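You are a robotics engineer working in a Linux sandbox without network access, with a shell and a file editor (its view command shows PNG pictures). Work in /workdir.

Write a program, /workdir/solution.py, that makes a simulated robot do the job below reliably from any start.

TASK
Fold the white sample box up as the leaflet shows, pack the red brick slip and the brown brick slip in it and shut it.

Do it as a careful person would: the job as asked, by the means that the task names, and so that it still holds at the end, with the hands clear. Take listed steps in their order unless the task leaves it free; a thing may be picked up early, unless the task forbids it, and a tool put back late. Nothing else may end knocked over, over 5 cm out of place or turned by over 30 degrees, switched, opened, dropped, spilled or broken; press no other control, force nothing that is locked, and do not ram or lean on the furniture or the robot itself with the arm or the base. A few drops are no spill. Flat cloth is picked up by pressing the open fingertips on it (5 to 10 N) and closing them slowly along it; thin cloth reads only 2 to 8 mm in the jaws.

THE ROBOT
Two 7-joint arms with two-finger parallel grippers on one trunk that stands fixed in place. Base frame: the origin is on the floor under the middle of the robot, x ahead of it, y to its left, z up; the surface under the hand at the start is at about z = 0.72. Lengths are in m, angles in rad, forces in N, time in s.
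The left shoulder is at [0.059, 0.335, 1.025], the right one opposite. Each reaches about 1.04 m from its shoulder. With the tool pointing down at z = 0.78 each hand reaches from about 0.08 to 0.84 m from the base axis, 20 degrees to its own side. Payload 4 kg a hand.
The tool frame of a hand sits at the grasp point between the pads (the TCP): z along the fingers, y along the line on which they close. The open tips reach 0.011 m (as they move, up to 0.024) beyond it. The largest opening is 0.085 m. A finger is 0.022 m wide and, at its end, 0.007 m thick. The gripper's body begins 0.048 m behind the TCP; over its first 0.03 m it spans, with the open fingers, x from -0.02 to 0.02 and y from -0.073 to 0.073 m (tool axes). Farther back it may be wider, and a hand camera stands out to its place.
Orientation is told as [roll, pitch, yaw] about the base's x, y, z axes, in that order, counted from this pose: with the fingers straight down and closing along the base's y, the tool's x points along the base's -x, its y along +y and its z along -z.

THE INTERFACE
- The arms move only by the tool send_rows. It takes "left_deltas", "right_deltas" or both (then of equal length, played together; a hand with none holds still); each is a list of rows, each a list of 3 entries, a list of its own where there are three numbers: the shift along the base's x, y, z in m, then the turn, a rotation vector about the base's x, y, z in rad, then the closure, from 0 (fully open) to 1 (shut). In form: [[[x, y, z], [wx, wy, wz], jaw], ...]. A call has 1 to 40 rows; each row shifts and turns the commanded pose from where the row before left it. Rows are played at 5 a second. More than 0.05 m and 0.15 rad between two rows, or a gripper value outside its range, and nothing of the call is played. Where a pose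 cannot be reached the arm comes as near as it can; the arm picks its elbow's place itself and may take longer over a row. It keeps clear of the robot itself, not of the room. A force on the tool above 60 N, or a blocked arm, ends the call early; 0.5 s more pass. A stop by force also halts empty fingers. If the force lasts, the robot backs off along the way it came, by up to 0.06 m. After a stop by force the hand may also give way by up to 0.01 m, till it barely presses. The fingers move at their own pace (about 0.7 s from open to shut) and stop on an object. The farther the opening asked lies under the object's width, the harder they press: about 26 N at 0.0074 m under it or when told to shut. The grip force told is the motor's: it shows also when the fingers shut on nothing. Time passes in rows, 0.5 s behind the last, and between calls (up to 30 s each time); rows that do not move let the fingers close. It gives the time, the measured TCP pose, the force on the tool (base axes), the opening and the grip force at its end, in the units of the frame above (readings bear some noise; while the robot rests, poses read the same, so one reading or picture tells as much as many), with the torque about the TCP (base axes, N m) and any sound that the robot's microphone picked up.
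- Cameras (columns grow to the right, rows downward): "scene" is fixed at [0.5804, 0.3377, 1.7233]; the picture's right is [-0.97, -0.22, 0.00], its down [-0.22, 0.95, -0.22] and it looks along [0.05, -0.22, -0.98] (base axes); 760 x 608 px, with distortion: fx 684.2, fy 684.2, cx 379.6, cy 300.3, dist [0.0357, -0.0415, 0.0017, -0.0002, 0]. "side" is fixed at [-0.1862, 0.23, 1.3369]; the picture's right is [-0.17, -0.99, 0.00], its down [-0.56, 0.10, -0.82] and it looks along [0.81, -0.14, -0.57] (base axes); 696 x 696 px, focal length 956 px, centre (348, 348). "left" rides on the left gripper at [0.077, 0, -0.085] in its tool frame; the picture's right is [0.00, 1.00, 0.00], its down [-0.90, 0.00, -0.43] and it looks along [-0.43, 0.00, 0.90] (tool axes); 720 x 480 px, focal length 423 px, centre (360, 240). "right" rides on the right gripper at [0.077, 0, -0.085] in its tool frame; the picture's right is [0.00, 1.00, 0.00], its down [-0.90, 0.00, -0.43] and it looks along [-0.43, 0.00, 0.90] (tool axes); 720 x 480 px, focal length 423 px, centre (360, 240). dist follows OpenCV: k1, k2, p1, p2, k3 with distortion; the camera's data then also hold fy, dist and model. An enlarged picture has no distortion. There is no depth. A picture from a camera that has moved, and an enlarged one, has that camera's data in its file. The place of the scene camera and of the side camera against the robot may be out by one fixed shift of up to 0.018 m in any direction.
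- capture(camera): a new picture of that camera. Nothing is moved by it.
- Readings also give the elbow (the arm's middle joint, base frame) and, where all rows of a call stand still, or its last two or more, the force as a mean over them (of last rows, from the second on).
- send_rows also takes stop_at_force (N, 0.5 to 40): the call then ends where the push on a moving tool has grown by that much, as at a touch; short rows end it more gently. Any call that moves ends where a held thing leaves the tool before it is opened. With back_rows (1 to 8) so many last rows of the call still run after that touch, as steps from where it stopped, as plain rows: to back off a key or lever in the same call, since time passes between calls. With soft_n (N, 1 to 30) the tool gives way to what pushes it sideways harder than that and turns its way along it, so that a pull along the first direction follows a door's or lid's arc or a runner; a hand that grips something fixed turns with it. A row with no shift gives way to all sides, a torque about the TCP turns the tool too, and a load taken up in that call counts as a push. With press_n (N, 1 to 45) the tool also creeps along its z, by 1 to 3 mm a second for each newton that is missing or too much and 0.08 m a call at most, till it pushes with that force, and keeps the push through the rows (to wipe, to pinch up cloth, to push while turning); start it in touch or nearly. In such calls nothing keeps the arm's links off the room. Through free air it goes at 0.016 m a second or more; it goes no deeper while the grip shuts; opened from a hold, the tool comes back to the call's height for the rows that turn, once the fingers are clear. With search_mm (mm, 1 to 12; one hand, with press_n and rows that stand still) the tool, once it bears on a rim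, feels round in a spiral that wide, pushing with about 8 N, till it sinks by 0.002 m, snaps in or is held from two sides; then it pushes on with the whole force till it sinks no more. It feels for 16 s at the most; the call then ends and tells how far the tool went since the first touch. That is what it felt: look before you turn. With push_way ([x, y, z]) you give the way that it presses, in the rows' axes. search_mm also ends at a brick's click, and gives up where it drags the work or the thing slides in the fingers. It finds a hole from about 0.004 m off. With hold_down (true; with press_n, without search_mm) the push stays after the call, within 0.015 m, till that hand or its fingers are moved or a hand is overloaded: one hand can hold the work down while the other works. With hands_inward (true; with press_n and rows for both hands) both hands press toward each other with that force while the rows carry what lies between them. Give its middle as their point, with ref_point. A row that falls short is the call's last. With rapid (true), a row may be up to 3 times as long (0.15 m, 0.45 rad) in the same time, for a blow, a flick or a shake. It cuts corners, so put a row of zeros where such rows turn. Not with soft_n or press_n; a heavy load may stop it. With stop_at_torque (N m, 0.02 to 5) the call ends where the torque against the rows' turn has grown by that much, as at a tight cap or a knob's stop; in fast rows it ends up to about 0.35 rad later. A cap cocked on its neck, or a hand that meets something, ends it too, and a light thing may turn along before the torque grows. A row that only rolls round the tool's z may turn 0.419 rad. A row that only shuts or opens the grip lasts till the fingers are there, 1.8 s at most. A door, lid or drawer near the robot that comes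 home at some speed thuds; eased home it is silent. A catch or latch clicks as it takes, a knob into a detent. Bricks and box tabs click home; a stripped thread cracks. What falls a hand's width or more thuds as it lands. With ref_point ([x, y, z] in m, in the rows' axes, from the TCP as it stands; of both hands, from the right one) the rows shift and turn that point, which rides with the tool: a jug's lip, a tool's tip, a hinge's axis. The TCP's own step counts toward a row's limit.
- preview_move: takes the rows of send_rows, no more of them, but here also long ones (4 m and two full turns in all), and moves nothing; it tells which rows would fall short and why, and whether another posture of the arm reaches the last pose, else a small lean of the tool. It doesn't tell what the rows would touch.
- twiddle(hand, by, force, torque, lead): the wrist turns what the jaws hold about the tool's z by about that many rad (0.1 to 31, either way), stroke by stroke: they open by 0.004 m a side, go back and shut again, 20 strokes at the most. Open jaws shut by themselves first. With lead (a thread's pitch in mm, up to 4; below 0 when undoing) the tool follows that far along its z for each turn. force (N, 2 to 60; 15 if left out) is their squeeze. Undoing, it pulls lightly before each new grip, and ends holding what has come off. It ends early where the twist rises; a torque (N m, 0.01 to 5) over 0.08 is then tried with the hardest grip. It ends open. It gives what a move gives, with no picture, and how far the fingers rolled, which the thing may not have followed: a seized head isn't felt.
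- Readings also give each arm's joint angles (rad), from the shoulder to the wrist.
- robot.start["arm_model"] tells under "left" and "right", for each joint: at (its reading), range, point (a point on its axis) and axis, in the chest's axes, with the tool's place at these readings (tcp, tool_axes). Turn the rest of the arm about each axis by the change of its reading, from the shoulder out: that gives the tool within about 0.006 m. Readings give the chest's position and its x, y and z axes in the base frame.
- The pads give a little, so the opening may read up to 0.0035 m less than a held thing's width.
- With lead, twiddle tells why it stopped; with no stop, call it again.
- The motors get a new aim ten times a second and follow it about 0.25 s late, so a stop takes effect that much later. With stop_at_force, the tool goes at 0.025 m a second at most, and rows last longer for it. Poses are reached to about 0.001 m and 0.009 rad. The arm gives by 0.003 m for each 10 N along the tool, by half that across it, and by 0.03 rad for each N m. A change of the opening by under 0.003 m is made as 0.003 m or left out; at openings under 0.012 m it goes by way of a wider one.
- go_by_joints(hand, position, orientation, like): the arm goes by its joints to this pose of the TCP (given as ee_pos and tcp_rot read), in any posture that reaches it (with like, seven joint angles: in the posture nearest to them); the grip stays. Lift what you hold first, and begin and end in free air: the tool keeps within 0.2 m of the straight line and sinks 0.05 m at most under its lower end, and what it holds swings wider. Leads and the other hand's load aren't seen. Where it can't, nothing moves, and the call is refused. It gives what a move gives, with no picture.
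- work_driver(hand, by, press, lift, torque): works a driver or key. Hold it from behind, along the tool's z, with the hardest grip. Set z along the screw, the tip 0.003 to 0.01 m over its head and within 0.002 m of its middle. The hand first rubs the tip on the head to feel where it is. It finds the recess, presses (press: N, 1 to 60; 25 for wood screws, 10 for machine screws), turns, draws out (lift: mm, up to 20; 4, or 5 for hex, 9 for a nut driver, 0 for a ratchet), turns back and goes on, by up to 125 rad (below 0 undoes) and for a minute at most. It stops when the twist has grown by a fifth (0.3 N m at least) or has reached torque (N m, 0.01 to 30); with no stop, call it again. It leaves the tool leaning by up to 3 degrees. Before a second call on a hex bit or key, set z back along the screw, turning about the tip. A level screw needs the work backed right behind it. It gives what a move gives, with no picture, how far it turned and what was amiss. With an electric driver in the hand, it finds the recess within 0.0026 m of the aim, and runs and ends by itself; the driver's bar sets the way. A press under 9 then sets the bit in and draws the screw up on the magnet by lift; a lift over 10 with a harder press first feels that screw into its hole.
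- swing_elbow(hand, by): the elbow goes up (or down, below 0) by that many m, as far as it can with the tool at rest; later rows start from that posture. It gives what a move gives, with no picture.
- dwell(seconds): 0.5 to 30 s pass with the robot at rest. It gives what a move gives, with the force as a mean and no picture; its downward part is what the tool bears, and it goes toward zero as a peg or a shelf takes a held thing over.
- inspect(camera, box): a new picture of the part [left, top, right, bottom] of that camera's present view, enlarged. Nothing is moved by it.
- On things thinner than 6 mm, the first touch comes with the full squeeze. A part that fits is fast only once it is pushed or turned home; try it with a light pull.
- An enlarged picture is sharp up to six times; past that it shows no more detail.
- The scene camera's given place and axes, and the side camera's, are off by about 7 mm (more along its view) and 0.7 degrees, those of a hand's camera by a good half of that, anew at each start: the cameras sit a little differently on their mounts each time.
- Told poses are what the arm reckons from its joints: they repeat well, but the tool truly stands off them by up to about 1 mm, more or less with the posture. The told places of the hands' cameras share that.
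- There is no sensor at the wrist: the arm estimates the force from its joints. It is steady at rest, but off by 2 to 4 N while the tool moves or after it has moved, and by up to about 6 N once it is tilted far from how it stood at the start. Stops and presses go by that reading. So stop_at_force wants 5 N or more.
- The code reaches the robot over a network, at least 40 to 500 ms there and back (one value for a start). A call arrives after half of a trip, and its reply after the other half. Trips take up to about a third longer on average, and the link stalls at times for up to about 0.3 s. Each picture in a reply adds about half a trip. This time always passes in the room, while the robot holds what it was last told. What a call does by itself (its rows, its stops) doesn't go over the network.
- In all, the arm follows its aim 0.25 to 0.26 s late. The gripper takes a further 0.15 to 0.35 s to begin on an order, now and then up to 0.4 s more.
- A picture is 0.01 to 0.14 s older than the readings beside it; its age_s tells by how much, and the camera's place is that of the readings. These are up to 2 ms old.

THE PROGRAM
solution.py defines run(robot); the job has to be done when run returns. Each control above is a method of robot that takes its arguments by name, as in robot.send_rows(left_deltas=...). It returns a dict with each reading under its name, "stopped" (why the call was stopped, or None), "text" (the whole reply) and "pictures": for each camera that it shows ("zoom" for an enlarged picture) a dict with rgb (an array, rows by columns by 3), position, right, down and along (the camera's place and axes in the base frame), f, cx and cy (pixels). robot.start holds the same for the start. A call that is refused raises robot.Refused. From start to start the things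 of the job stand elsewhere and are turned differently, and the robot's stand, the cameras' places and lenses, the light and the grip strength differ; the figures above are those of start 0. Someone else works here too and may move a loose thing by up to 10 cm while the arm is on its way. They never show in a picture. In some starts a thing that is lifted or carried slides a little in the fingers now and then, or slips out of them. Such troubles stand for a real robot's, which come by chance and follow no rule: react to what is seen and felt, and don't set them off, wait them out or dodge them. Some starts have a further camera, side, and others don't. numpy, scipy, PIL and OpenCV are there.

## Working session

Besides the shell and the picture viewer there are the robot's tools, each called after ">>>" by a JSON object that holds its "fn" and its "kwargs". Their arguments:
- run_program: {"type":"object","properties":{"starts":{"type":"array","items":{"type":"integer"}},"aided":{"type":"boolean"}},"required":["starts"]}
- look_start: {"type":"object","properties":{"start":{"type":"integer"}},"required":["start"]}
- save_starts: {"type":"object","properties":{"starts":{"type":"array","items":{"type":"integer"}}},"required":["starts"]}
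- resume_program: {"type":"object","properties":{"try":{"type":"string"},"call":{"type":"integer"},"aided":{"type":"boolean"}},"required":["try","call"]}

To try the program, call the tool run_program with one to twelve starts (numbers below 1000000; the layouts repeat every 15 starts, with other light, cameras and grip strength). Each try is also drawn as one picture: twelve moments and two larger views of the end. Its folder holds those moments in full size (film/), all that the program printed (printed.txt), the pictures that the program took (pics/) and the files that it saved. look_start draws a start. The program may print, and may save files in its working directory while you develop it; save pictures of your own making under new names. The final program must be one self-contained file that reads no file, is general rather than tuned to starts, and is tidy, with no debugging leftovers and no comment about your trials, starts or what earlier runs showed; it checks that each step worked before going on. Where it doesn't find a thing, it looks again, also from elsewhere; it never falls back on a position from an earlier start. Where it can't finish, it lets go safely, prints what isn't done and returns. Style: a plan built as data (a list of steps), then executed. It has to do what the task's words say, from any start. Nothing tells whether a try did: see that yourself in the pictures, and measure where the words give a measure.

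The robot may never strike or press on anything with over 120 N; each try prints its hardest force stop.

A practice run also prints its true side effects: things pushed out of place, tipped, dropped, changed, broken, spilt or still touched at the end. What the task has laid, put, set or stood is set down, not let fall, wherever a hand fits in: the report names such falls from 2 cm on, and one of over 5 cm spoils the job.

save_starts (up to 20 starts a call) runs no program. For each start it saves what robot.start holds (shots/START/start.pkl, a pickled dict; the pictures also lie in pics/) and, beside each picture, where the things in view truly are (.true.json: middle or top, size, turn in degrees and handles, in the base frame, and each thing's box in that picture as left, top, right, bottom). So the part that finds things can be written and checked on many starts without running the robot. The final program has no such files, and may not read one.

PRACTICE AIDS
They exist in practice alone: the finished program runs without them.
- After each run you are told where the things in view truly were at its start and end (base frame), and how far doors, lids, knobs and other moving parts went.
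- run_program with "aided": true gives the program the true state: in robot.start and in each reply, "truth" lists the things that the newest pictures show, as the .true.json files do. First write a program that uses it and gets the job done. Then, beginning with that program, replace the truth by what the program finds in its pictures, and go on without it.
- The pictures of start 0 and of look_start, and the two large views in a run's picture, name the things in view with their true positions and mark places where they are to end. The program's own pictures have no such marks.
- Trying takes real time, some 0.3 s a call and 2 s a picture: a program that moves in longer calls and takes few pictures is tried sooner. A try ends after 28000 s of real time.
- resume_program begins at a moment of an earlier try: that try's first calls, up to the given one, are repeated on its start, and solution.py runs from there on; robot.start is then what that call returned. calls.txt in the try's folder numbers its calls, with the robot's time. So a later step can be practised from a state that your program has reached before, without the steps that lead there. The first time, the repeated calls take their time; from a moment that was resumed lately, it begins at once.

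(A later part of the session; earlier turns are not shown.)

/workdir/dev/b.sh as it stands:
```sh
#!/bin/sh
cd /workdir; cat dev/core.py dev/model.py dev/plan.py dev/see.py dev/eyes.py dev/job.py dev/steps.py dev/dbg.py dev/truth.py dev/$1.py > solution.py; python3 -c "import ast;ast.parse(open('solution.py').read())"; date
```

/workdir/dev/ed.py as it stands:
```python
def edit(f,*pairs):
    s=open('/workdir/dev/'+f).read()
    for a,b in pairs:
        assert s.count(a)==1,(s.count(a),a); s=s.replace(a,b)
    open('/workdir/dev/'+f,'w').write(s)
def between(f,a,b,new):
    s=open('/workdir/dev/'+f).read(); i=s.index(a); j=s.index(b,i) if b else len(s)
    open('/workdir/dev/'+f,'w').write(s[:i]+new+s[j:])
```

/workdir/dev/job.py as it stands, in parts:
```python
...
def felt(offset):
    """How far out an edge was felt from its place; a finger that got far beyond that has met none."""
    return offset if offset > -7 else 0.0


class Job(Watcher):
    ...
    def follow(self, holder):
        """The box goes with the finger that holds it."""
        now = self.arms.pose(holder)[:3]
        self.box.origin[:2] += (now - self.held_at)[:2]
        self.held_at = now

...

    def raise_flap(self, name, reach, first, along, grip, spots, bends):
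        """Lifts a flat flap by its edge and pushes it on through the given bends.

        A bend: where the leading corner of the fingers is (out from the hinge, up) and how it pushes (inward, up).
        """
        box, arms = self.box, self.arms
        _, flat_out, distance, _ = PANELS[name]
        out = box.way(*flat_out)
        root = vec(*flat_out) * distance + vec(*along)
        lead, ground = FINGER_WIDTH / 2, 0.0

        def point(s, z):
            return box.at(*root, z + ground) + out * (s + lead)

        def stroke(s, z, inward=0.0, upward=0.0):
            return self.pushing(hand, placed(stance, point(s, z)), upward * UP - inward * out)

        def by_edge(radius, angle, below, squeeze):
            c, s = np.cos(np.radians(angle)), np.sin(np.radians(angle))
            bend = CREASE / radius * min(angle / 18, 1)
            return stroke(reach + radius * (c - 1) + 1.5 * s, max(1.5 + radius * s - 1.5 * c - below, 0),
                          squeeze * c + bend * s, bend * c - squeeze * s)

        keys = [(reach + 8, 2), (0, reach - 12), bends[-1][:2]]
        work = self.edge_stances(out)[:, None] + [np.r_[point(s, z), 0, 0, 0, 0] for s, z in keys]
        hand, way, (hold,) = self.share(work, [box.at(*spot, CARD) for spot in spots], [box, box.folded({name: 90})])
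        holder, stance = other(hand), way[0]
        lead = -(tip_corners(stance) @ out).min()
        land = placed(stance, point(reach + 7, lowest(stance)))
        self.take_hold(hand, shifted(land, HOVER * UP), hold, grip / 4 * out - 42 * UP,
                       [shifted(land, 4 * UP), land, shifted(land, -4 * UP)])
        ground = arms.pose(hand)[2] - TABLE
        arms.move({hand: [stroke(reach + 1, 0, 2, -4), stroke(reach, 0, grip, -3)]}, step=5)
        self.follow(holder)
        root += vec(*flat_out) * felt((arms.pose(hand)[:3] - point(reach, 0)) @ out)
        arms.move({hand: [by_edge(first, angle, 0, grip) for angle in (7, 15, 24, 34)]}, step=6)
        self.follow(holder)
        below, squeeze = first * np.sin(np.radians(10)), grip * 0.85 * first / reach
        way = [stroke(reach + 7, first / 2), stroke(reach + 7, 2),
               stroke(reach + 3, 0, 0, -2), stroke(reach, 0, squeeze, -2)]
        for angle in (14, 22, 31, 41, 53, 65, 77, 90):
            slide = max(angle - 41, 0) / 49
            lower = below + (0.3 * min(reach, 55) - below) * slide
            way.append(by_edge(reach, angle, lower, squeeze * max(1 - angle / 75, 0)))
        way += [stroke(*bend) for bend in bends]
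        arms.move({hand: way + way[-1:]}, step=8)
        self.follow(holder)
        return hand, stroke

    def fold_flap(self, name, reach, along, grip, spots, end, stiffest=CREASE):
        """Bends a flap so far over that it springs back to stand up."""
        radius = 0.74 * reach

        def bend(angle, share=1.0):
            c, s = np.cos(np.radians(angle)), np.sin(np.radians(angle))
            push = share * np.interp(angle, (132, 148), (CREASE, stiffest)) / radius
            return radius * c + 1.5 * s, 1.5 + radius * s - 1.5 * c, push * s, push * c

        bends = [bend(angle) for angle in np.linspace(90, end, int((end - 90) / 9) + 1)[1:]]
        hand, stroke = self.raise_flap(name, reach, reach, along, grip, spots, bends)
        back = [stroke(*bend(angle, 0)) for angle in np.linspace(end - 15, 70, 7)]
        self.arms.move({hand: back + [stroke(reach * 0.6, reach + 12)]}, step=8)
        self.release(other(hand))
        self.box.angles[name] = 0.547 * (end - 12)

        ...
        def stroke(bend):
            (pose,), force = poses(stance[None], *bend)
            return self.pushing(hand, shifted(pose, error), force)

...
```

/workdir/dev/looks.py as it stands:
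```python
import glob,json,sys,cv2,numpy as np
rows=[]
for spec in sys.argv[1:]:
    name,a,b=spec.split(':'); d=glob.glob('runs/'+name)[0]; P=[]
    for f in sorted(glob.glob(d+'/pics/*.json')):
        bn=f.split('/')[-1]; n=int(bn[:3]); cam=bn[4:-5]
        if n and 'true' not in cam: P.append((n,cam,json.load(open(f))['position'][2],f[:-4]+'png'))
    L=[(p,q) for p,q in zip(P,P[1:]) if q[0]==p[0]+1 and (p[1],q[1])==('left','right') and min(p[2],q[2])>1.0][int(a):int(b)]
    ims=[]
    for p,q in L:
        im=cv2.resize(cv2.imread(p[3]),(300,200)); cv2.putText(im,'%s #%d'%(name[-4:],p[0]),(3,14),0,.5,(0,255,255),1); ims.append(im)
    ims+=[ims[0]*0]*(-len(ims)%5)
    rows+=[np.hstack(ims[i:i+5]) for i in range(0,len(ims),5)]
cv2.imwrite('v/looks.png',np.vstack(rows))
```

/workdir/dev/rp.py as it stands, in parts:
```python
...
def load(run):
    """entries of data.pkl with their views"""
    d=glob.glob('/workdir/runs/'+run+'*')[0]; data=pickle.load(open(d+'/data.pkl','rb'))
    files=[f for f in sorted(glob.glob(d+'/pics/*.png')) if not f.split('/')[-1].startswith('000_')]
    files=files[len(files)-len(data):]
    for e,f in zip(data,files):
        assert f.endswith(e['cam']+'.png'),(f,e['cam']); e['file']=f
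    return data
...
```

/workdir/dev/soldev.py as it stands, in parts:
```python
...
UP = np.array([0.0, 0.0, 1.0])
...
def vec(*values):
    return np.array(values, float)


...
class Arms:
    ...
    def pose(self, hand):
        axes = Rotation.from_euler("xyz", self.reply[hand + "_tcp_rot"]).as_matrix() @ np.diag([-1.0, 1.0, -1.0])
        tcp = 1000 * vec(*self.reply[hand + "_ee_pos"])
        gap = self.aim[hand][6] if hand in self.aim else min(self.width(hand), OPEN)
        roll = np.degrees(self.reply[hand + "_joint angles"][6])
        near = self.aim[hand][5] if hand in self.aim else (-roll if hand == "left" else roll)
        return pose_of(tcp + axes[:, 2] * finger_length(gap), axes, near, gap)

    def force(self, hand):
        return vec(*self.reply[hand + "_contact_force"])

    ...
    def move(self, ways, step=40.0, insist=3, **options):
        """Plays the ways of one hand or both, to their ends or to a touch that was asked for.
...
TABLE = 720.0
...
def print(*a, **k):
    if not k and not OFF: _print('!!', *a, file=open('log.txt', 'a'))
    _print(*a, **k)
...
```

```bash
cd /workdir; for r in 097_start5170 097_start5186 097_start5218 090_start5122; do echo $r; sed -n '/== fold the left side up/,/== fold the right side up/p' runs/$r/log.txt | grep -E 'share|take_hold|raise_flap' | cut -c1-130; done; grep -n "CREASE =" dev/*.py | grep -v -e final -e soldev
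```

```text
097_start5170
  share left [-140,0,2] [0,1,113] hold [25,0,10] [16,-28,-30] room 35
 #21 t=44 take_hold:1220 l[-139,-1,0] F[-2,-3,10] w0 r[25,0,8] F[4,0,35] w0  
 #22 t=46 raise_flap:1261 l[-130,-2,1] F[-17,-2,2] w0 r[25,0,8] F[4,0,35] w0  
 #23 t=48 raise_flap:1264 l[-123,-2,23] F[-19,-3,3] w0 r[25,0,8] F[5,0,35] w0  ls=36
 #24 t=54 raise_flap:1274 l[-63,-1,13] F[-8,3,23] w0 r[25,0,8] F[4,0,35] w0  ls=160 lfe=-71 lbe=-71
097_start5186
  share left [-140,0,2] [0,1,109] hold [25,0,10] [0,-32,-120] room 37
 #31 t=60 take_hold:1220 l[-139,-1,1] F[0,-4,8] w0 r[26,-1,9] F[2,4,30] w0  
 #32 t=62 raise_flap:1261 l[-131,-1,0] F[-19,-1,0] w0 r[26,0,8] F[4,2,31] w0  
 #33 t=64 raise_flap:1264 l[-125,-1,22] F[-18,-2,4] w0 r[26,0,8] F[5,2,31] w0  ls=34 Y=159
 #34 t=71 raise_flap:1274 l[-66,-1,12] F[-11,0,26] w0 r[25,0,8] F[5,3,31] w0  ls=161 lfe=-77 lbe=-77
097_start5218
  share left [-140,0,2] [0,1,83] hold [25,0,10] [16,-28,-30] room 37
 #31 t=52 take_hold:1220 l[-139,0,1] F[0,-2,8] w0 r[25,-1,7] F[5,1,35] w0  
 #32 t=54 raise_flap:1261 l[-130,-2,1] F[-21,-1,1] w0 r[26,0,7] F[6,1,36] w0  
 #33 t=56 raise_flap:1264 l[-123,-2,23] F[-18,-1,5] w0 r[26,0,7] F[7,1,36] w0  ls=35 Y=49
 #34 t=63 raise_flap:1274 l[-64,-1,12] F[-10,0,30] w0 r[25,0,7] F[7,1,36] w0  ls=161 lfe=-78 lbe=-78
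090_start5122
  share left [-140,0,2] [6,23,-18] hold [25,0,10] [0,-32,-60] room 39
 #32 t=57 take_hold:1220 l[-139,0,2] F[0,-1,4] w0 r[24,-1,8] F[3,2,28] w0  
 #33 t=58 raise_flap:1261 l[-130,2,2] F[-18,-2,1] w0 r[26,0,8] F[4,2,27] w0  
 #34 t=60 raise_flap:1264 l[-110,5,25] F[-1,0,0] w0 r[27,-1,8] F[5,2,27] w0  X=571 Y=127
 #35 t=67 raise_flap:1274 l[-60,2,5] F[0,0,7] w0 r[25,0,8] F[5,2,27] w0  
  share left [-140,0,2] [7,23,-18] hold [25,0,10] [0,-32,-60] room 39
 #52 t=97 take_hold:1220 l[-140,0,2] F[-4,1,8] w0 r[24,0,8] F[4,1,28] w0  
 #53 t=99 raise_flap:1261 l[-130,1,2] F[-18,-2,4] w0 r[25,0,8] F[4,1,28] w0  
 #54 t=101 raise_flap:1264 l[-122,2,23] F[-16,-1,3] w0 r[26,0,8] F[6,2,27] w0  ls=33
 #55 t=107 raise_flap:1274 l[-63,1,13] F[-9,1,24] w0 r[25,0,8] F[6,2,28] w0  ls=160 lfe=-70 lbe=-70
dev/model.py:9:CREASE = 250.0
```

```bash
cd /workdir; python3 dev/looks.py 101_start7064:2:13 101_start7016:10:15
```

```text
(no output)
```

View /workdir/v/looks.png

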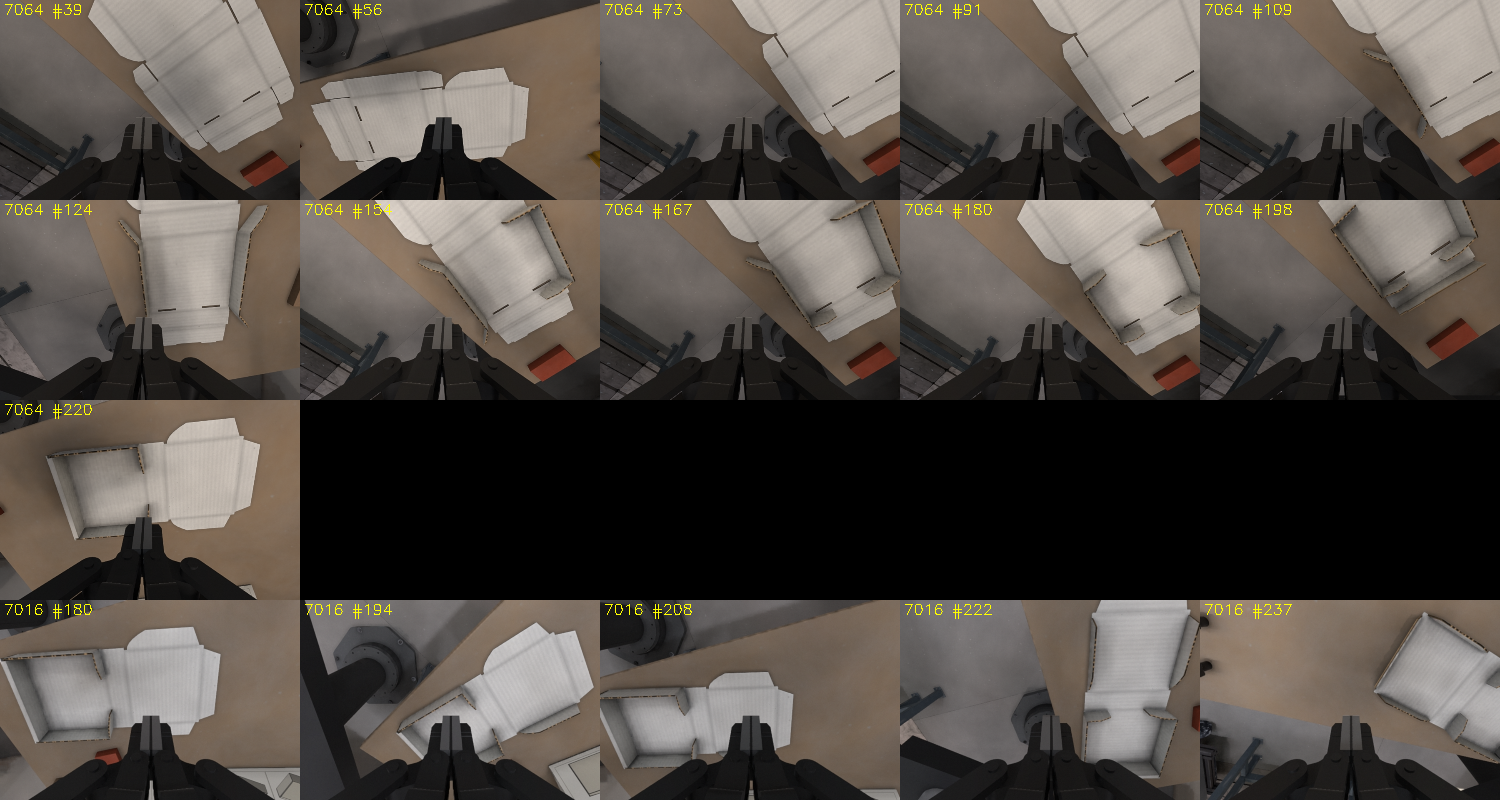

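```bash
cd /workdir/dev; python3 - <<'E'
from ed import *
edit('job.py',
("""        arms.move({hand: [stroke(reach + 1, 0, 2, -4), stroke(reach, 0, grip, -3)]}, step=5)
        self.follow(holder)
        root += vec(*flat_out) * felt((arms.pose(hand)[:3] - point(reach, 0)) @ out)
        arms.move({hand: [by_edge(first, angle, 0, grip) for angle in (7, 15, 24, 34)]}, step=6)
        self.follow(holder)
        below, squeeze = first * np.sin(np.radians(10)), grip * 0.85 * first / reach
        way = [stroke(reach + 7, first / 2), stroke(reach + 7, 2),
               stroke(reach + 3, 0, 0, -2), stroke(reach, 0, squeeze, -2)]
""",
"""        for squeeze in grip + vec(0, 2, 4, 5):
            arms.move({hand: [stroke(reach + 1, 0, 2, -4), stroke(reach, 0, squeeze, -3)]}, step=5)
            self.follow(holder)
            root += vec(*flat_out) * felt((arms.pose(hand)[:3] - point(reach, 0)) @ out)
            arms.move({hand: [by_edge(reach, angle, 0, squeeze) for angle in (7, 15, 24, 34)]}, step=6)
            self.follow(holder)
            way = [stroke(reach + 7, reach / 2), stroke(reach + 7, 2)]
            if arms.force(hand) @ out > 0.4 * grip:
                break
            arms.move({hand: way + [stroke(reach + 7, 0, 0, -4)]}, step=8)
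        below, squeeze = reach * np.sin(np.radians(10)), 0.85 * grip
        way += [stroke(reach + 3, 0, 0, -2), stroke(reach, 0, squeeze, -2)]
"""),
("def raise_flap(self, name, reach, first, along, grip, spots, bends):","def raise_flap(self, name, reach, along, grip, spots, bends):"),
("self.raise_flap(name, reach, reach, along, grip, spots, bends)","self.raise_flap(name, reach, along, grip, spots, bends)"),
('''"""Lifts a flat flap by its edge and pushes it on through the given bends.
''','''"""Lifts a flat flap by its edge, more firmly if the finger slides off, and pushes it on through some bends.
'''))
E
grep -n "raise_flap" job.py; cd ..; dev/b.sh e14
```

```text
59:    def raise_flap(self, name, reach, along, grip, spots, bends):
122:        hand, stroke = self.raise_flap(name, reach, along, grip, spots, bends)
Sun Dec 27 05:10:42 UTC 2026
```

>>> {"fn": "run_program", "kwargs": {"starts": [7000,7064,7112], "aided": true}}

```text
start 7000: the program ran to its end; ended at 63 s after 31 calls; force stops 0; side effects: none; picture: runs/103_start7000/film.png
truly, at the start (base frame, m): white sample box middle [0.546, 0.098, 0.721], turned -67.0 degrees; red brick slip middle [0.396, -0.067, 0.73], turned 7.0 degrees; white sample box inside top [0.548, 0.099, 0.723], turned -67.0 degrees; brown brick slip middle [0.563, -0.154, 0.73], turned 163.0 degrees; white sample box left side middle [0.506, 0.191, 0.721], turned to 0.0 degrees (shut 90.0, open 0.0); white sample box left back ear middle [0.592, 0.227, 0.721], turned to 0.0 degrees (shut 90.0, open 0.0); white sample box left front ear middle [0.419, 0.153, 0.721], turned to 0.0 degrees (shut 90.0, open 0.0); white sample box front wall middle [0.46, 0.061, 0.721], turned to -0.0 degrees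 (shut 90.0, open 0.0); white sample box back wall middle [0.632, 0.135, 0.721], turned to -0.0 degrees (shut 90.0, open 0.0); white sample box left lid wing middle [0.68, 0.255, 0.721], turned to 0.0 degrees (shut 90.0, open 0.0); white sample box wall top middle [0.439, 0.052, 0.721], turned to 0.0 degrees (shut 90.0, open 0.0); white sample box inner wall middle [0.418, 0.043, 0.721], turned to 0.0 degrees (shut 90.0, open 0.0); white sample box right front ear middle [0.499, -0.032, 0.721], turned to 0.0 degrees (shut 90.0, open 0.0); white sample box lid middle [0.714, 0.17, 0.721], turned to 0.0 degrees (shut 90.0, open 0.0); white sample box right side middle [0.586, 0.005, 0.721], turned to 0.0 degrees (shut 90.0, open 0.0); white sample box right back ear middle [0.671, 0.042, 0.721], turned to 0.0 degrees (shut 90.0, open 0.0)
truly, at the end (base frame, m): white sample box middle [0.547, 0.096, 0.721], turned -67.0 degrees; red brick slip middle [0.396, -0.067, 0.73], turned 7.0 degrees; white sample box inside top [0.548, 0.097, 0.723], turned -67.0 degrees; brown brick slip middle [0.563, -0.154, 0.73], turned 163.0 degrees; white sample box left back ear middle [0.59, 0.22, 0.739], turned to -36.9 degrees (shut 90.0, open 0.0); white sample box right side middle [0.586, 0.003, 0.722], turned to 0.2 degrees (shut 90.0, open 0.0); white sample box right front ear middle [0.499, -0.034, 0.722], turned to 0.0 degrees (shut 90.0, open 0.0); white sample box front wall middle [0.46, 0.06, 0.722], turned to 0.0 degrees (shut 90.0, open 0.0); white sample box left lid wing middle [0.681, 0.253, 0.722], turned to -0.0 degrees (shut 90.0, open 0.0); white sample box left side middle [0.514, 0.174, 0.741], turned to 82.3 degrees (shut 90.0, open 0.0); white sample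 box wall top middle [0.439, 0.051, 0.722], turned to -0.0 degrees (shut 90.0, open 0.0); white sample box inner wall middle [0.419, 0.042, 0.722], turned to -0.0 degrees (shut 90.0, open 0.0); white sample box left front ear middle [0.425, 0.152, 0.739], turned to -36.9 degrees (shut 90.0, open 0.0); white sample box right back ear middle [0.672, 0.04, 0.722], turned to 0.3 degrees (shut 90.0, open 0.0); white sample box back wall middle [0.633, 0.133, 0.721], turned to 0.0 degrees (shut 90.0, open 0.0); white sample box lid middle [0.714, 0.167, 0.722], turned to 0.0 degrees (shut 90.0, open 0.0)
truly, parts that move: white sample box left side turns from 90 (shut) to 0 (open) degrees: 0 at the start, 0 to 160.8 on the way, 82.3 at the end; white sample box left back ear turns from 90 (shut) to 0 (open) degrees: 0 at the start, -74.1 to 0.1 on the way, -36.9 at the end; white sample box left front ear turns from 90 (shut) to 0 (open) degrees: 0 at the start, -74.1 to 0 on the way, -36.9 at the end; white sample box front wall turns from 90 (shut) to 0 (open) degrees: -0 at the start, -0 to -0 on the way, 0 at the end; white sample box back wall turns from 90 (shut) to 0 (open) degrees: -0 at the start, -0 to 0.3 on the way, 0 at the end; white sample box left lid wing turns from 90 (shut) to 0 (open) degrees: 0 at the start, 0 to 0 on the way, -0 at the end; white sample box wall top turns from 90 (shut) to 0 (open) degrees: 0 at the start, 0 to 0 on the way, -0 at the end; white sample box inner wall turns from 90 (shut) to 0 (open) degrees: 0 at the start, 0 to 0 on the way, -0 at the end
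True

start 7064: the program ran to its end; ended at 103 s after 50 calls; force stops 0; side effects: none; picture: runs/103_start7064/film.png
truly, at the start (base frame, m): white sample box middle [0.623, 0.17, 0.721], turned -52.0 degrees; red brick slip middle [0.441, 0.029, 0.73], turned -149.0 degrees; white sample box inside top [0.625, 0.171, 0.723], turned -52.0 degrees; brown brick slip middle [0.747, -0.057, 0.73], turned 30.0 degrees; white sample box left side middle [0.561, 0.25, 0.721], turned to 0.0 degrees (shut 90.0, open 0.0); white sample box left back ear middle [0.635, 0.306, 0.721], turned to 0.0 degrees (shut 90.0, open 0.0); white sample box left front ear middle [0.486, 0.191, 0.721], turned to 0.0 degrees (shut 90.0, open 0.0); white sample box left lid wing middle [0.713, 0.356, 0.721], turned to 0.0 degrees (shut 90.0, open 0.0); white sample box back wall middle [0.697, 0.227, 0.721], turned to -0.0 degrees (shut 90.0, open 0.0); white sample box inner wall middle [0.513, 0.084, 0.721], turned to 0.0 degrees (shut 90.0, open 0.0); white sample box wall top middle [0.531, 0.098, 0.721], turned to 0.0 degrees (shut 90.0, open 0.0); white sample box right front ear middle [0.61, 0.032, 0.721], turned to 0.0 degrees (shut 90.0, open 0.0); white sample box front wall middle [0.549, 0.112, 0.721], turned to -0.0 degrees (shut 90.0, open 0.0); white sample box lid middle [0.767, 0.282, 0.721], turned to 0.0 degrees (shut 90.0, open 0.0); white sample box right side middle [0.685, 0.09, 0.721], turned to 0.0 degrees (shut 90.0, open 0.0); white sample box lid flap middle [0.834, 0.333, 0.721], turned to 0.0 degrees (shut 90.0, open 0.0)
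truly, at the end (base frame, m): white sample box middle [0.637, 0.15, 0.721], turned -53.0 degrees; red brick slip middle [0.417, 0.007, 0.73], turned 137.0 degrees; white sample box inside top [0.639, 0.151, 0.723], turned -53.0 degrees; brown brick slip middle [0.747, -0.057, 0.73], turned 30.0 degrees; white sample box left back ear middle [0.65, 0.281, 0.739], turned to -37.9 degrees (shut 90.0, open 0.0); white sample box left front ear middle [0.506, 0.175, 0.739], turned to -37.8 degrees (shut 90.0, open 0.0); white sample box inner wall middle [0.526, 0.067, 0.722], turned to -0.0 degrees (shut 90.0, open 0.0); white sample box wall top middle [0.544, 0.08, 0.722], turned to -0.0 degrees (shut 90.0, open 0.0); white sample box left lid wing middle [0.731, 0.334, 0.722], turned to 0.0 degrees (shut 90.0, open 0.0); white sample box front wall middle [0.562, 0.094, 0.722], turned to 0.1 degrees (shut 90.0, open 0.0); white sample box left side middle [0.587, 0.217, 0.741], turned to 84.0 degrees (shut 90.0, open 0.0); white sample box back wall middle [0.712, 0.206, 0.722], turned to 0.2 degrees (shut 90.0, open 0.0); white sample box lid middle [0.783, 0.259, 0.722], turned to -0.2 degrees (shut 90.0, open 0.0); white sample box right front ear middle [0.621, 0.012, 0.722], turned to 0.1 degrees (shut 90.0, open 0.0); white sample box lid flap middle [0.851, 0.309, 0.722], turned to 0.0 degrees (shut 90.0, open 0.0); white sample box right side middle [0.698, 0.069, 0.722], turned to 0.4 degrees (shut 90.0, open 0.0)
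truly, parts that move: white sample box left side turns from 90 (shut) to 0 (open) degrees: 0 at the start, 0 to 160.9 on the way, 84 at the end; white sample box left back ear turns from 90 (shut) to 0 (open) degrees: 0 at the start, -77.1 to 0.9 on the way, -37.9 at the end; white sample box left front ear turns from 90 (shut) to 0 (open) degrees: 0 at the start, -77.2 to 0 on the way, -37.8 at the end; white sample box left lid wing turns from 90 (shut) to 0 (open) degrees: 0 at the start, 0 to 0 on the way, 0 at the end; white sample box back wall turns from 90 (shut) to 0 (open) degrees: -0 at the start, -0 to 0.3 on the way, 0.2 at the end; white sample box inner wall turns from 90 (shut) to 0 (open) degrees: 0 at the start, 0 to 0 on the way, -0 at the end; white sample box wall top turns from 90 (shut) to 0 (open) degrees: 0 at the start, 0 to 0 on the way, -0 at the end; white sample box right front ear turns from 90 (shut) to 0 (open) degrees: 0 at the start, 0 to 0.1 on the way, 0.1 at the end
True

start 7112: the program ran to its end; ended at 78 s after 38 calls; force stops 0; side effects: none; picture: runs/103_start7112/film.png
truly, at the start (base frame, m): white sample box middle [0.596, 0.158, 0.721], turned -73.0 degrees; red brick slip middle [0.381, -0.023, 0.73], turned 143.0 degrees; white sample box inside top [0.598, 0.158, 0.723], turned -73.0 degrees; brown brick slip middle [0.522, -0.074, 0.73], turned 40.0 degrees; white sample box left side middle [0.566, 0.254, 0.721], turned to 0.0 degrees (shut 90.0, open 0.0); white sample box left front ear middle [0.475, 0.225, 0.721], turned to 0.0 degrees (shut 90.0, open 0.0); white sample box left back ear middle [0.654, 0.282, 0.721], turned to 0.0 degrees (shut 90.0, open 0.0); white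 sample box front wall middle [0.506, 0.129, 0.721], turned to -0.0 degrees (shut 90.0, open 0.0); white sample box back wall middle [0.685, 0.186, 0.721], turned to -0.0 degrees (shut 90.0, open 0.0); white sample box wall top middle [0.485, 0.123, 0.721], turned to 0.0 degrees (shut 90.0, open 0.0); white sample box left lid wing middle [0.745, 0.3, 0.721], turned to 0.0 degrees (shut 90.0, open 0.0); white sample box inner wall middle [0.463, 0.116, 0.721], turned to 0.0 degrees (shut 90.0, open 0.0); white sample box right front ear middle [0.536, 0.033, 0.721], turned to 0.0 degrees (shut 90.0, open 0.0); leaflet middle [0.806, -0.144, 0.853], turned -134.0 degrees; white sample box lid middle [0.77, 0.212, 0.721], turned to 0.0 degrees (shut 90.0, open 0.0); white sample box right side middle [0.626, 0.061, 0.721], turned to 0.0 degrees (shut 90.0, open 0.0)
truly, at the end (base frame, m): white sample box middle [0.598, 0.154, 0.721], turned -73.0 degrees; red brick slip middle [0.381, -0.023, 0.73], turned 143.0 degrees; white sample box inside top [0.599, 0.154, 0.723], turned -73.0 degrees; brown brick slip middle [0.522, -0.074, 0.73], turned 40.0 degrees; white sample box left back ear middle [0.654, 0.272, 0.739], turned to -37.5 degrees (shut 90.0, open 0.0); white sample box front wall middle [0.508, 0.126, 0.722], turned to 0.0 degrees (shut 90.0, open 0.0); white sample box wall top middle [0.486, 0.12, 0.722], turned to -0.0 degrees (shut 90.0, open 0.0); white sample box right front ear middle [0.536, 0.029, 0.722], turned to 0.0 degrees (shut 90.0, open 0.0); white sample box inner wall middle [0.465, 0.113, 0.722], turned to -0.0 degrees (shut 90.0, open 0.0); white sample box left lid wing middle [0.748, 0.295, 0.722], turned to -0.0 degrees (shut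 90.0, open 0.0); white sample box left front ear middle [0.483, 0.222, 0.739], turned to -37.5 degrees (shut 90.0, open 0.0); white sample box right side middle [0.627, 0.057, 0.722], turned to 0.1 degrees (shut 90.0, open 0.0); white sample box left side middle [0.573, 0.234, 0.741], turned to 83.4 degrees (shut 90.0, open 0.0); white sample box back wall middle [0.687, 0.181, 0.722], turned to 0.0 degrees (shut 90.0, open 0.0); white sample box lid middle [0.772, 0.207, 0.722], turned to -0.0 degrees (shut 90.0, open 0.0); white sample box right back ear middle [0.716, 0.084, 0.722], turned to 0.2 degrees (shut 90.0, open 0.0)
truly, parts that move: white sample box left side turns from 90 (shut) to 0 (open) degrees: 0 at the start, 0 to 160.9 on the way, 83.4 at the end; white sample box left front ear turns from 90 (shut) to 0 (open) degrees: 0 at the start, -77 to 0 on the way, -37.5 at the end; white sample box left back ear turns from 90 (shut) to 0 (open) degrees: 0 at the start, -77 to 0.1 on the way, -37.5 at the end; white sample box front wall turns from 90 (shut) to 0 (open) degrees: -0 at the start, -0 to -0 on the way, 0 at the end; white sample box back wall turns from 90 (shut) to 0 (open) degrees: -0 at the start, -0 to 0.2 on the way, 0 at the end; white sample box wall top turns from 90 (shut) to 0 (open) degrees: 0 at the start, 0 to 0 on the way, -0 at the end; white sample box left lid wing turns from 90 (shut) to 0 (open) degrees: 0 at the start, 0 to 0 on the way, -0 at the end; white sample box inner wall turns from 90 (shut) to 0 (open) degrees: 0 at the start, 0 to 0 on the way, -0 at the end
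True
```

```bash
cd /workdir; cp dev/final_099.py solution.py; for n in 7000 7064 7112; do echo $n; sed -n '/== fold the left/,$p' runs/103_start$n/log.txt | grep -E 'share left|take_hold|raise_flap' | cut -c1-130; done
```

```text
7000
  share left [-140,0,2] [0,1,113] hold [25,0,10] [16,-28,-30] room 35
 #20 t=40 take_hold:1221 l[-138,0,0] F[-2,-1,12] w0 r[25,-1,8] F[2,3,36] w0  
 #21 t=42 raise_flap:1263 l[-132,-1,0] F[-21,0,5] w0 r[25,0,8] F[2,2,37] w0  
 #22 t=43 raise_flap:1266 l[-113,0,23] F[0,1,0] w0 r[26,0,8] F[3,2,37] w0  
 #23 t=45 raise_flap:1271 l[-139,-1,0] F[1,-1,6] w0 r[25,0,8] F[3,2,37] w0  
 #24 t=47 raise_flap:1263 l[-132,-1,0] F[-21,-2,2] w0 r[25,0,8] F[3,2,37] w0  
 #25 t=49 raise_flap:1266 l[-124,-1,23] F[-20,-1,6] w0 r[26,0,8] F[5,2,37] w0  ls=36 Y=96
 #26 t=55 raise_flap:1279 l[-65,0,12] F[-12,2,30] w0 r[25,0,8] F[4,3,37] w0  ls=161 lfe=-74 lbe=-74
7064
  share left [-140,0,2] [-1,1,128] hold [25,0,10] [0,-32,-120] room 37
 #36 t=70 take_hold:1221 l[-139,0,1] F[-2,-1,8] w0 r[25,0,8] F[5,1,27] w0  
 #37 t=72 raise_flap:1263 l[-128,0,1] F[-14,0,1] w0 r[25,0,8] F[5,1,27] w0  
 #38 t=74 raise_flap:1266 l[-108,0,24] F[-3,0,-0] w0 r[28,0,8] F[7,2,27] w0  Y=155
 #39 t=76 raise_flap:1271 l[-136,-1,1] F[1,0,6] w0 r[25,0,8] F[7,2,27] w0  
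 #40 t=78 raise_flap:1263 l[-125,0,1] F[-17,1,-0] w0 r[27,-1,8] F[8,1,28] w0  X=635 Y=152
 #41 t=80 raise_flap:1266 l[-106,-2,23] F[0,0,1] w0 r[26,0,8] F[8,1,29] w0  ls=2
 #42 t=82 raise_flap:1271 l[-136,-1,1] F[-2,0,4] w0 r[25,0,8] F[8,1,29] w0  
 #43 t=84 raise_flap:1263 l[-126,0,1] F[-22,-1,1] w0 r[26,0,8] F[9,1,29] w0  X=637
 #44 t=86 raise_flap:1266 l[-118,0,24] F[-20,0,5] w0 r[26,0,8] F[10,1,28] w0  ls=39 Y=150
 #45 t=93 raise_flap:1279 l[-60,-2,12] F[-11,0,27] w0 r[25,0,8] F[10,1,28] w0  ls=161 lfe=-77 lbe=-77
7112
  share left [-140,0,2] [0,1,108] hold [25,0,10] [0,-32,-120] room 37
 #20 t=40 take_hold:1221 l[-140,0,0] F[-1,-3,5] w0 r[24,-2,8] F[2,1,31] w0  
 #21 t=42 raise_flap:1263 l[-130,-1,0] F[-16,-3,-0] w0 r[25,0,8] F[3,0,31] w0  
 #22 t=43 raise_flap:1266 l[-111,-2,23] F[0,-3,-1] w0 r[26,0,8] F[4,0,30] w0  Y=156
 #23 t=45 raise_flap:1271 l[-138,-1,0] F[0,-2,2] w0 r[25,0,8] F[4,0,30] w0  
 #24 t=47 raise_flap:1263 l[-130,-1,1] F[-21,-1,-0] w0 r[26,0,8] F[5,0,31] w0  
 #25 t=49 raise_flap:1266 l[-109,-3,21] F[2,-1,-0] w0 r[26,0,8] F[5,-1,31] w0  ls=7 Y=154
 #26 t=51 raise_flap:1271 l[-139,-1,0] F[1,-1,3] w0 r[25,0,8] F[5,-1,31] w0  
 #27 t=53 raise_flap:1263 l[-130,-2,1] F[-19,-3,4] w0 r[25,0,8] F[6,0,31] w0  X=598
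 #28 t=54 raise_flap:1266 l[-114,-2,24] F[-8,-1,4] w0 r[26,0,8] F[6,0,30] w0  ls=57
 #29 t=57 raise_flap:1271 l[-137,-1,0] F[0,-1,1] w0 r[25,0,8] F[7,-1,32] w0  ls=26
 #30 t=58 raise_flap:1263 l[-117,-1,5] F[-7,-1,4] w0 r[25,0,8] F[6,0,30] w0  ls=51
 #31 t=60 raise_flap:1266 l[-110,-5,20] F[-3,-2,-2] w0 r[25,0,8] F[7,-1,32] w0  ls=64
 #32 t=62 raise_flap:1271 l[-138,-1,0] F[1,-1,1] w0 r[25,0,8] F[6,0,31] w0  ls=30
 #33 t=69 raise_flap:1279 l[-63,-2,12] F[-10,-2,24] w0 r[25,0,8] F[6,0,31] w0  ls=161 lfe=-77 lbe=-77
```

```bash
cd /workdir/dev; python3 - <<'E'
from ed import *
edit('job.py',
("""        ground = arms.pose(hand)[2] - TABLE
        for squeeze""","""        ground, idle = arms.pose(hand)[2] - TABLE, arms.force(hand)
        for squeeze"""),
("if arms.force(hand) @ out > 0.4 * grip:","if (arms.force(hand) - idle) @ out > 5:"))
E
cd ..; cat > dev/reps.py <<'E'
import glob,json,sys,numpy as np
names='LS RS RBE RFE LFE LBE FRONT ROLL RW LW FLAP BACK LID'.split()
for pat in sys.argv[1:]:
  for d in sorted(glob.glob('runs/'+pat+'_*')):
    P=[]
    for f in sorted(glob.glob(d+'/pics/*.json')):
        b=f.split('/')[-1]; n=int(b[:3]); cam=b[4:-5]
        if n==0 or cam not in('left','right'): continue
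        j=json.load(open(f)); r,dn,al=(np.array(j[k]) for k in('right','down','along'))
        x=-0.9*dn-0.43*al; z=-0.43*dn+0.9*al
        P.append((n,cam,1000*(np.array(j['position'])-0.077*x+0.085*z)))
    A=[(p[2],q[2]) for p,q in zip(P,P[1:]) if q[0]==p[0]+1 and p[1]!=q[1] and max(p[2][2],q[2][2])<900 and min(p[2][2],q[2][2])>815][0:]
    k=0; rep=[]
    for a,b in zip(A,A[1:]):
        if np.linalg.norm(a[0]-b[0])<22 and np.linalg.norm(a[1]-b[1])<60: rep.append(names[min(k,12)])
        else: k+=1
    print(d[5:],len(A),k+1,rep)
E
python3 dev/reps.py 101 098 '09[0-6]' 089 | awk '{printf "%s; ", $0} END {print ""}'
```

```text
101_start7000 14 13 ['LS']; 101_start7016 15 14 ['LW']; 101_start7032 14 14 []; 101_start7048 13 13 []; 101_start7064 16 13 ['LS', 'LS', 'LS']; 101_start7080 13 13 []; 101_start7096 13 13 []; 101_start7112 14 13 ['LS']; 101_start7128 14 13 ['LS']; 101_start7144 13 13 []; 098_start6000 14 14 []; 098_start6016 11 11 []; 098_start6032 13 13 []; 098_start6048 15 13 ['LS', 'LS']; 098_start6064 14 14 []; 098_start6080 13 13 []; 098_start6096 13 13 []; 098_start6112 13 13 []; 098_start6128 12 12 []; 098_start6144 12 12 []; 090_start5122 14 13 ['LS']; 091_start5122 0 1 []; 092_start5122 0 1 []; 093_start5122 0 1 []; 094_start5122 0 1 []; 095_start5122 0 1 []; 096_start5122 0 1 []; 089_start5010 12 12 []; 089_start5026 13 13 []; 089_start5042 13 13 []; 089_start5058 14 13 ['LS']; 089_start5074 13 13 []; 089_start5090 14 13 ['LS']; 089_start5106 13 13 []; 089_start5122 13 13 []; 089_start5138 13 13 []; 089_start5154 13 13 []; 
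```

```bash
cd /workdir; for r in 097_start5170 097_start5186 097_start5218 097_start5202; do echo $r; sed -n '/== fold the right side up/,/== fold the right back ear/p' runs/$r/log.txt | grep -E 'share|take_hold|raise_flap:126' | cut -c1-130; done; sed -n '/def raise_flap/,/def fold_flap/p' dev/job.py | sed -n 28,55p
```

```text
097_start5170
  share right [140,0,2] [-5,-3,-67] hold [-25,0,10] [0,32,120] room 34
 #34 t=73 take_hold:1220 l[-25,0,8] F[-4,0,38] w0 r[139,0,1] F[2,-3,6] w0  
 #35 t=75 raise_flap:1261 l[-25,0,8] F[-5,0,39] w0 r[132,-1,1] F[22,1,2] w0  
 #36 t=76 raise_flap:1264 l[-26,0,8] F[-6,0,39] w0 r[126,-1,21] F[20,-2,5] w0  rs=32
097_start5186
  share right [140,0,2] [-5,-3,-71] hold [-25,0,10] [0,32,120] room 36
 #44 t=90 take_hold:1220 l[-25,0,8] F[-1,1,34] w0 r[138,-1,1] F[2,-1,8] w0  
 #45 t=92 raise_flap:1261 l[-25,0,8] F[-2,1,34] w0 r[131,-1,1] F[21,-1,7] w0  
 #46 t=94 raise_flap:1264 l[-26,0,8] F[-4,0,36] w0 r[124,-1,22] F[21,-1,7] w0  rs=31
097_start5218
  share right [140,0,2] [-6,0,-97] hold [-25,0,10] [16,28,90] room 34
 #45 t=84 take_hold:1220 l[-25,-2,8] F[-3,1,39] w0 r[139,-2,1] F[1,-1,8] w0  
 #46 t=86 raise_flap:1261 l[-25,0,8] F[-4,1,40] w0 r[132,-2,1] F[20,-1,3] w0  
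 #47 t=87 raise_flap:1264 l[-25,0,8] F[-4,1,39] w0 r[124,-2,23] F[19,-2,6] w0  rs=35
097_start5202
  share right [140,0,2] [-15,-19,-41] hold [-25,0,8] [0,22,120] room 37
 #33 t=67 take_hold:1220 l[-25,0,6] F[-1,-1,35] w0 r[139,0,2] F[1,0,3] w0  
 #34 t=70 raise_flap:1261 l[-26,0,6] F[-3,-1,36] w0 r[132,-1,2] F[21,2,5] w0  
 #35 t=71 raise_flap:1264 l[-26,0,6] F[-6,-1,39] w0 r[125,-1,22] F[22,1,5] w0  rs=31
        lead = -(tip_corners(stance) @ out).min()
        land = placed(stance, point(reach + 7, lowest(stance)))
        self.take_hold(hand, shifted(land, HOVER * UP), hold, grip / 4 * out - 42 * UP,
                       [shifted(land, 4 * UP), land, shifted(land, -4 * UP)])
        ground, idle = arms.pose(hand)[2] - TABLE, arms.force(hand)
        for squeeze in grip + vec(0, 2, 4, 5):
            arms.move({hand: [stroke(reach + 1, 0, 2, -4), stroke(reach, 0, squeeze, -3)]}, step=5)
            self.follow(holder)
            root += vec(*flat_out) * felt((arms.pose(hand)[:3] - point(reach, 0)) @ out)
            arms.move({hand: [by_edge(reach, angle, 0, squeeze) for angle in (7, 15, 24, 34)]}, step=6)
            self.follow(holder)
            way = [stroke(reach + 7, reach / 2), stroke(reach + 7, 2)]
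            if (arms.force(hand) - idle) @ out > 5:
                break
            arms.move({hand: way + [stroke(reach + 7, 0, 0, -4)]}, step=8)
        below, squeeze = reach * np.sin(np.radians(10)), 0.85 * grip
        way += [stroke(reach + 3, 0, 0, -2), stroke(reach, 0, squeeze, -2)]
        for angle in (14, 22, 31, 41, 53, 65, 77, 90):
            slide = max(angle - 41, 0) / 49
            lower = below + (0.3 * min(reach, 55) - below) * slide
            way.append(by_edge(reach, angle, lower, squeeze * max(1 - angle / 75, 0)))
        way += [stroke(*bend) for bend in bends]
        arms.move({hand: way + way[-1:]}, step=8)
        self.follow(holder)
        return hand, stroke

    def fold_flap(self, name, reach, along, grip, spots, end, stiffest=CREASE):
```

```bash
cd /workdir/dev; cp job.py job_103.bak; python3 - <<'E'
from ed import *
edit('job.py',("hold, grip / 4 * out - 42 * UP,","hold, 0.45 * grip * out - 42 * UP,"))
E
cd ..; dev/b.sh e14
```

```text
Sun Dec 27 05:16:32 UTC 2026
```

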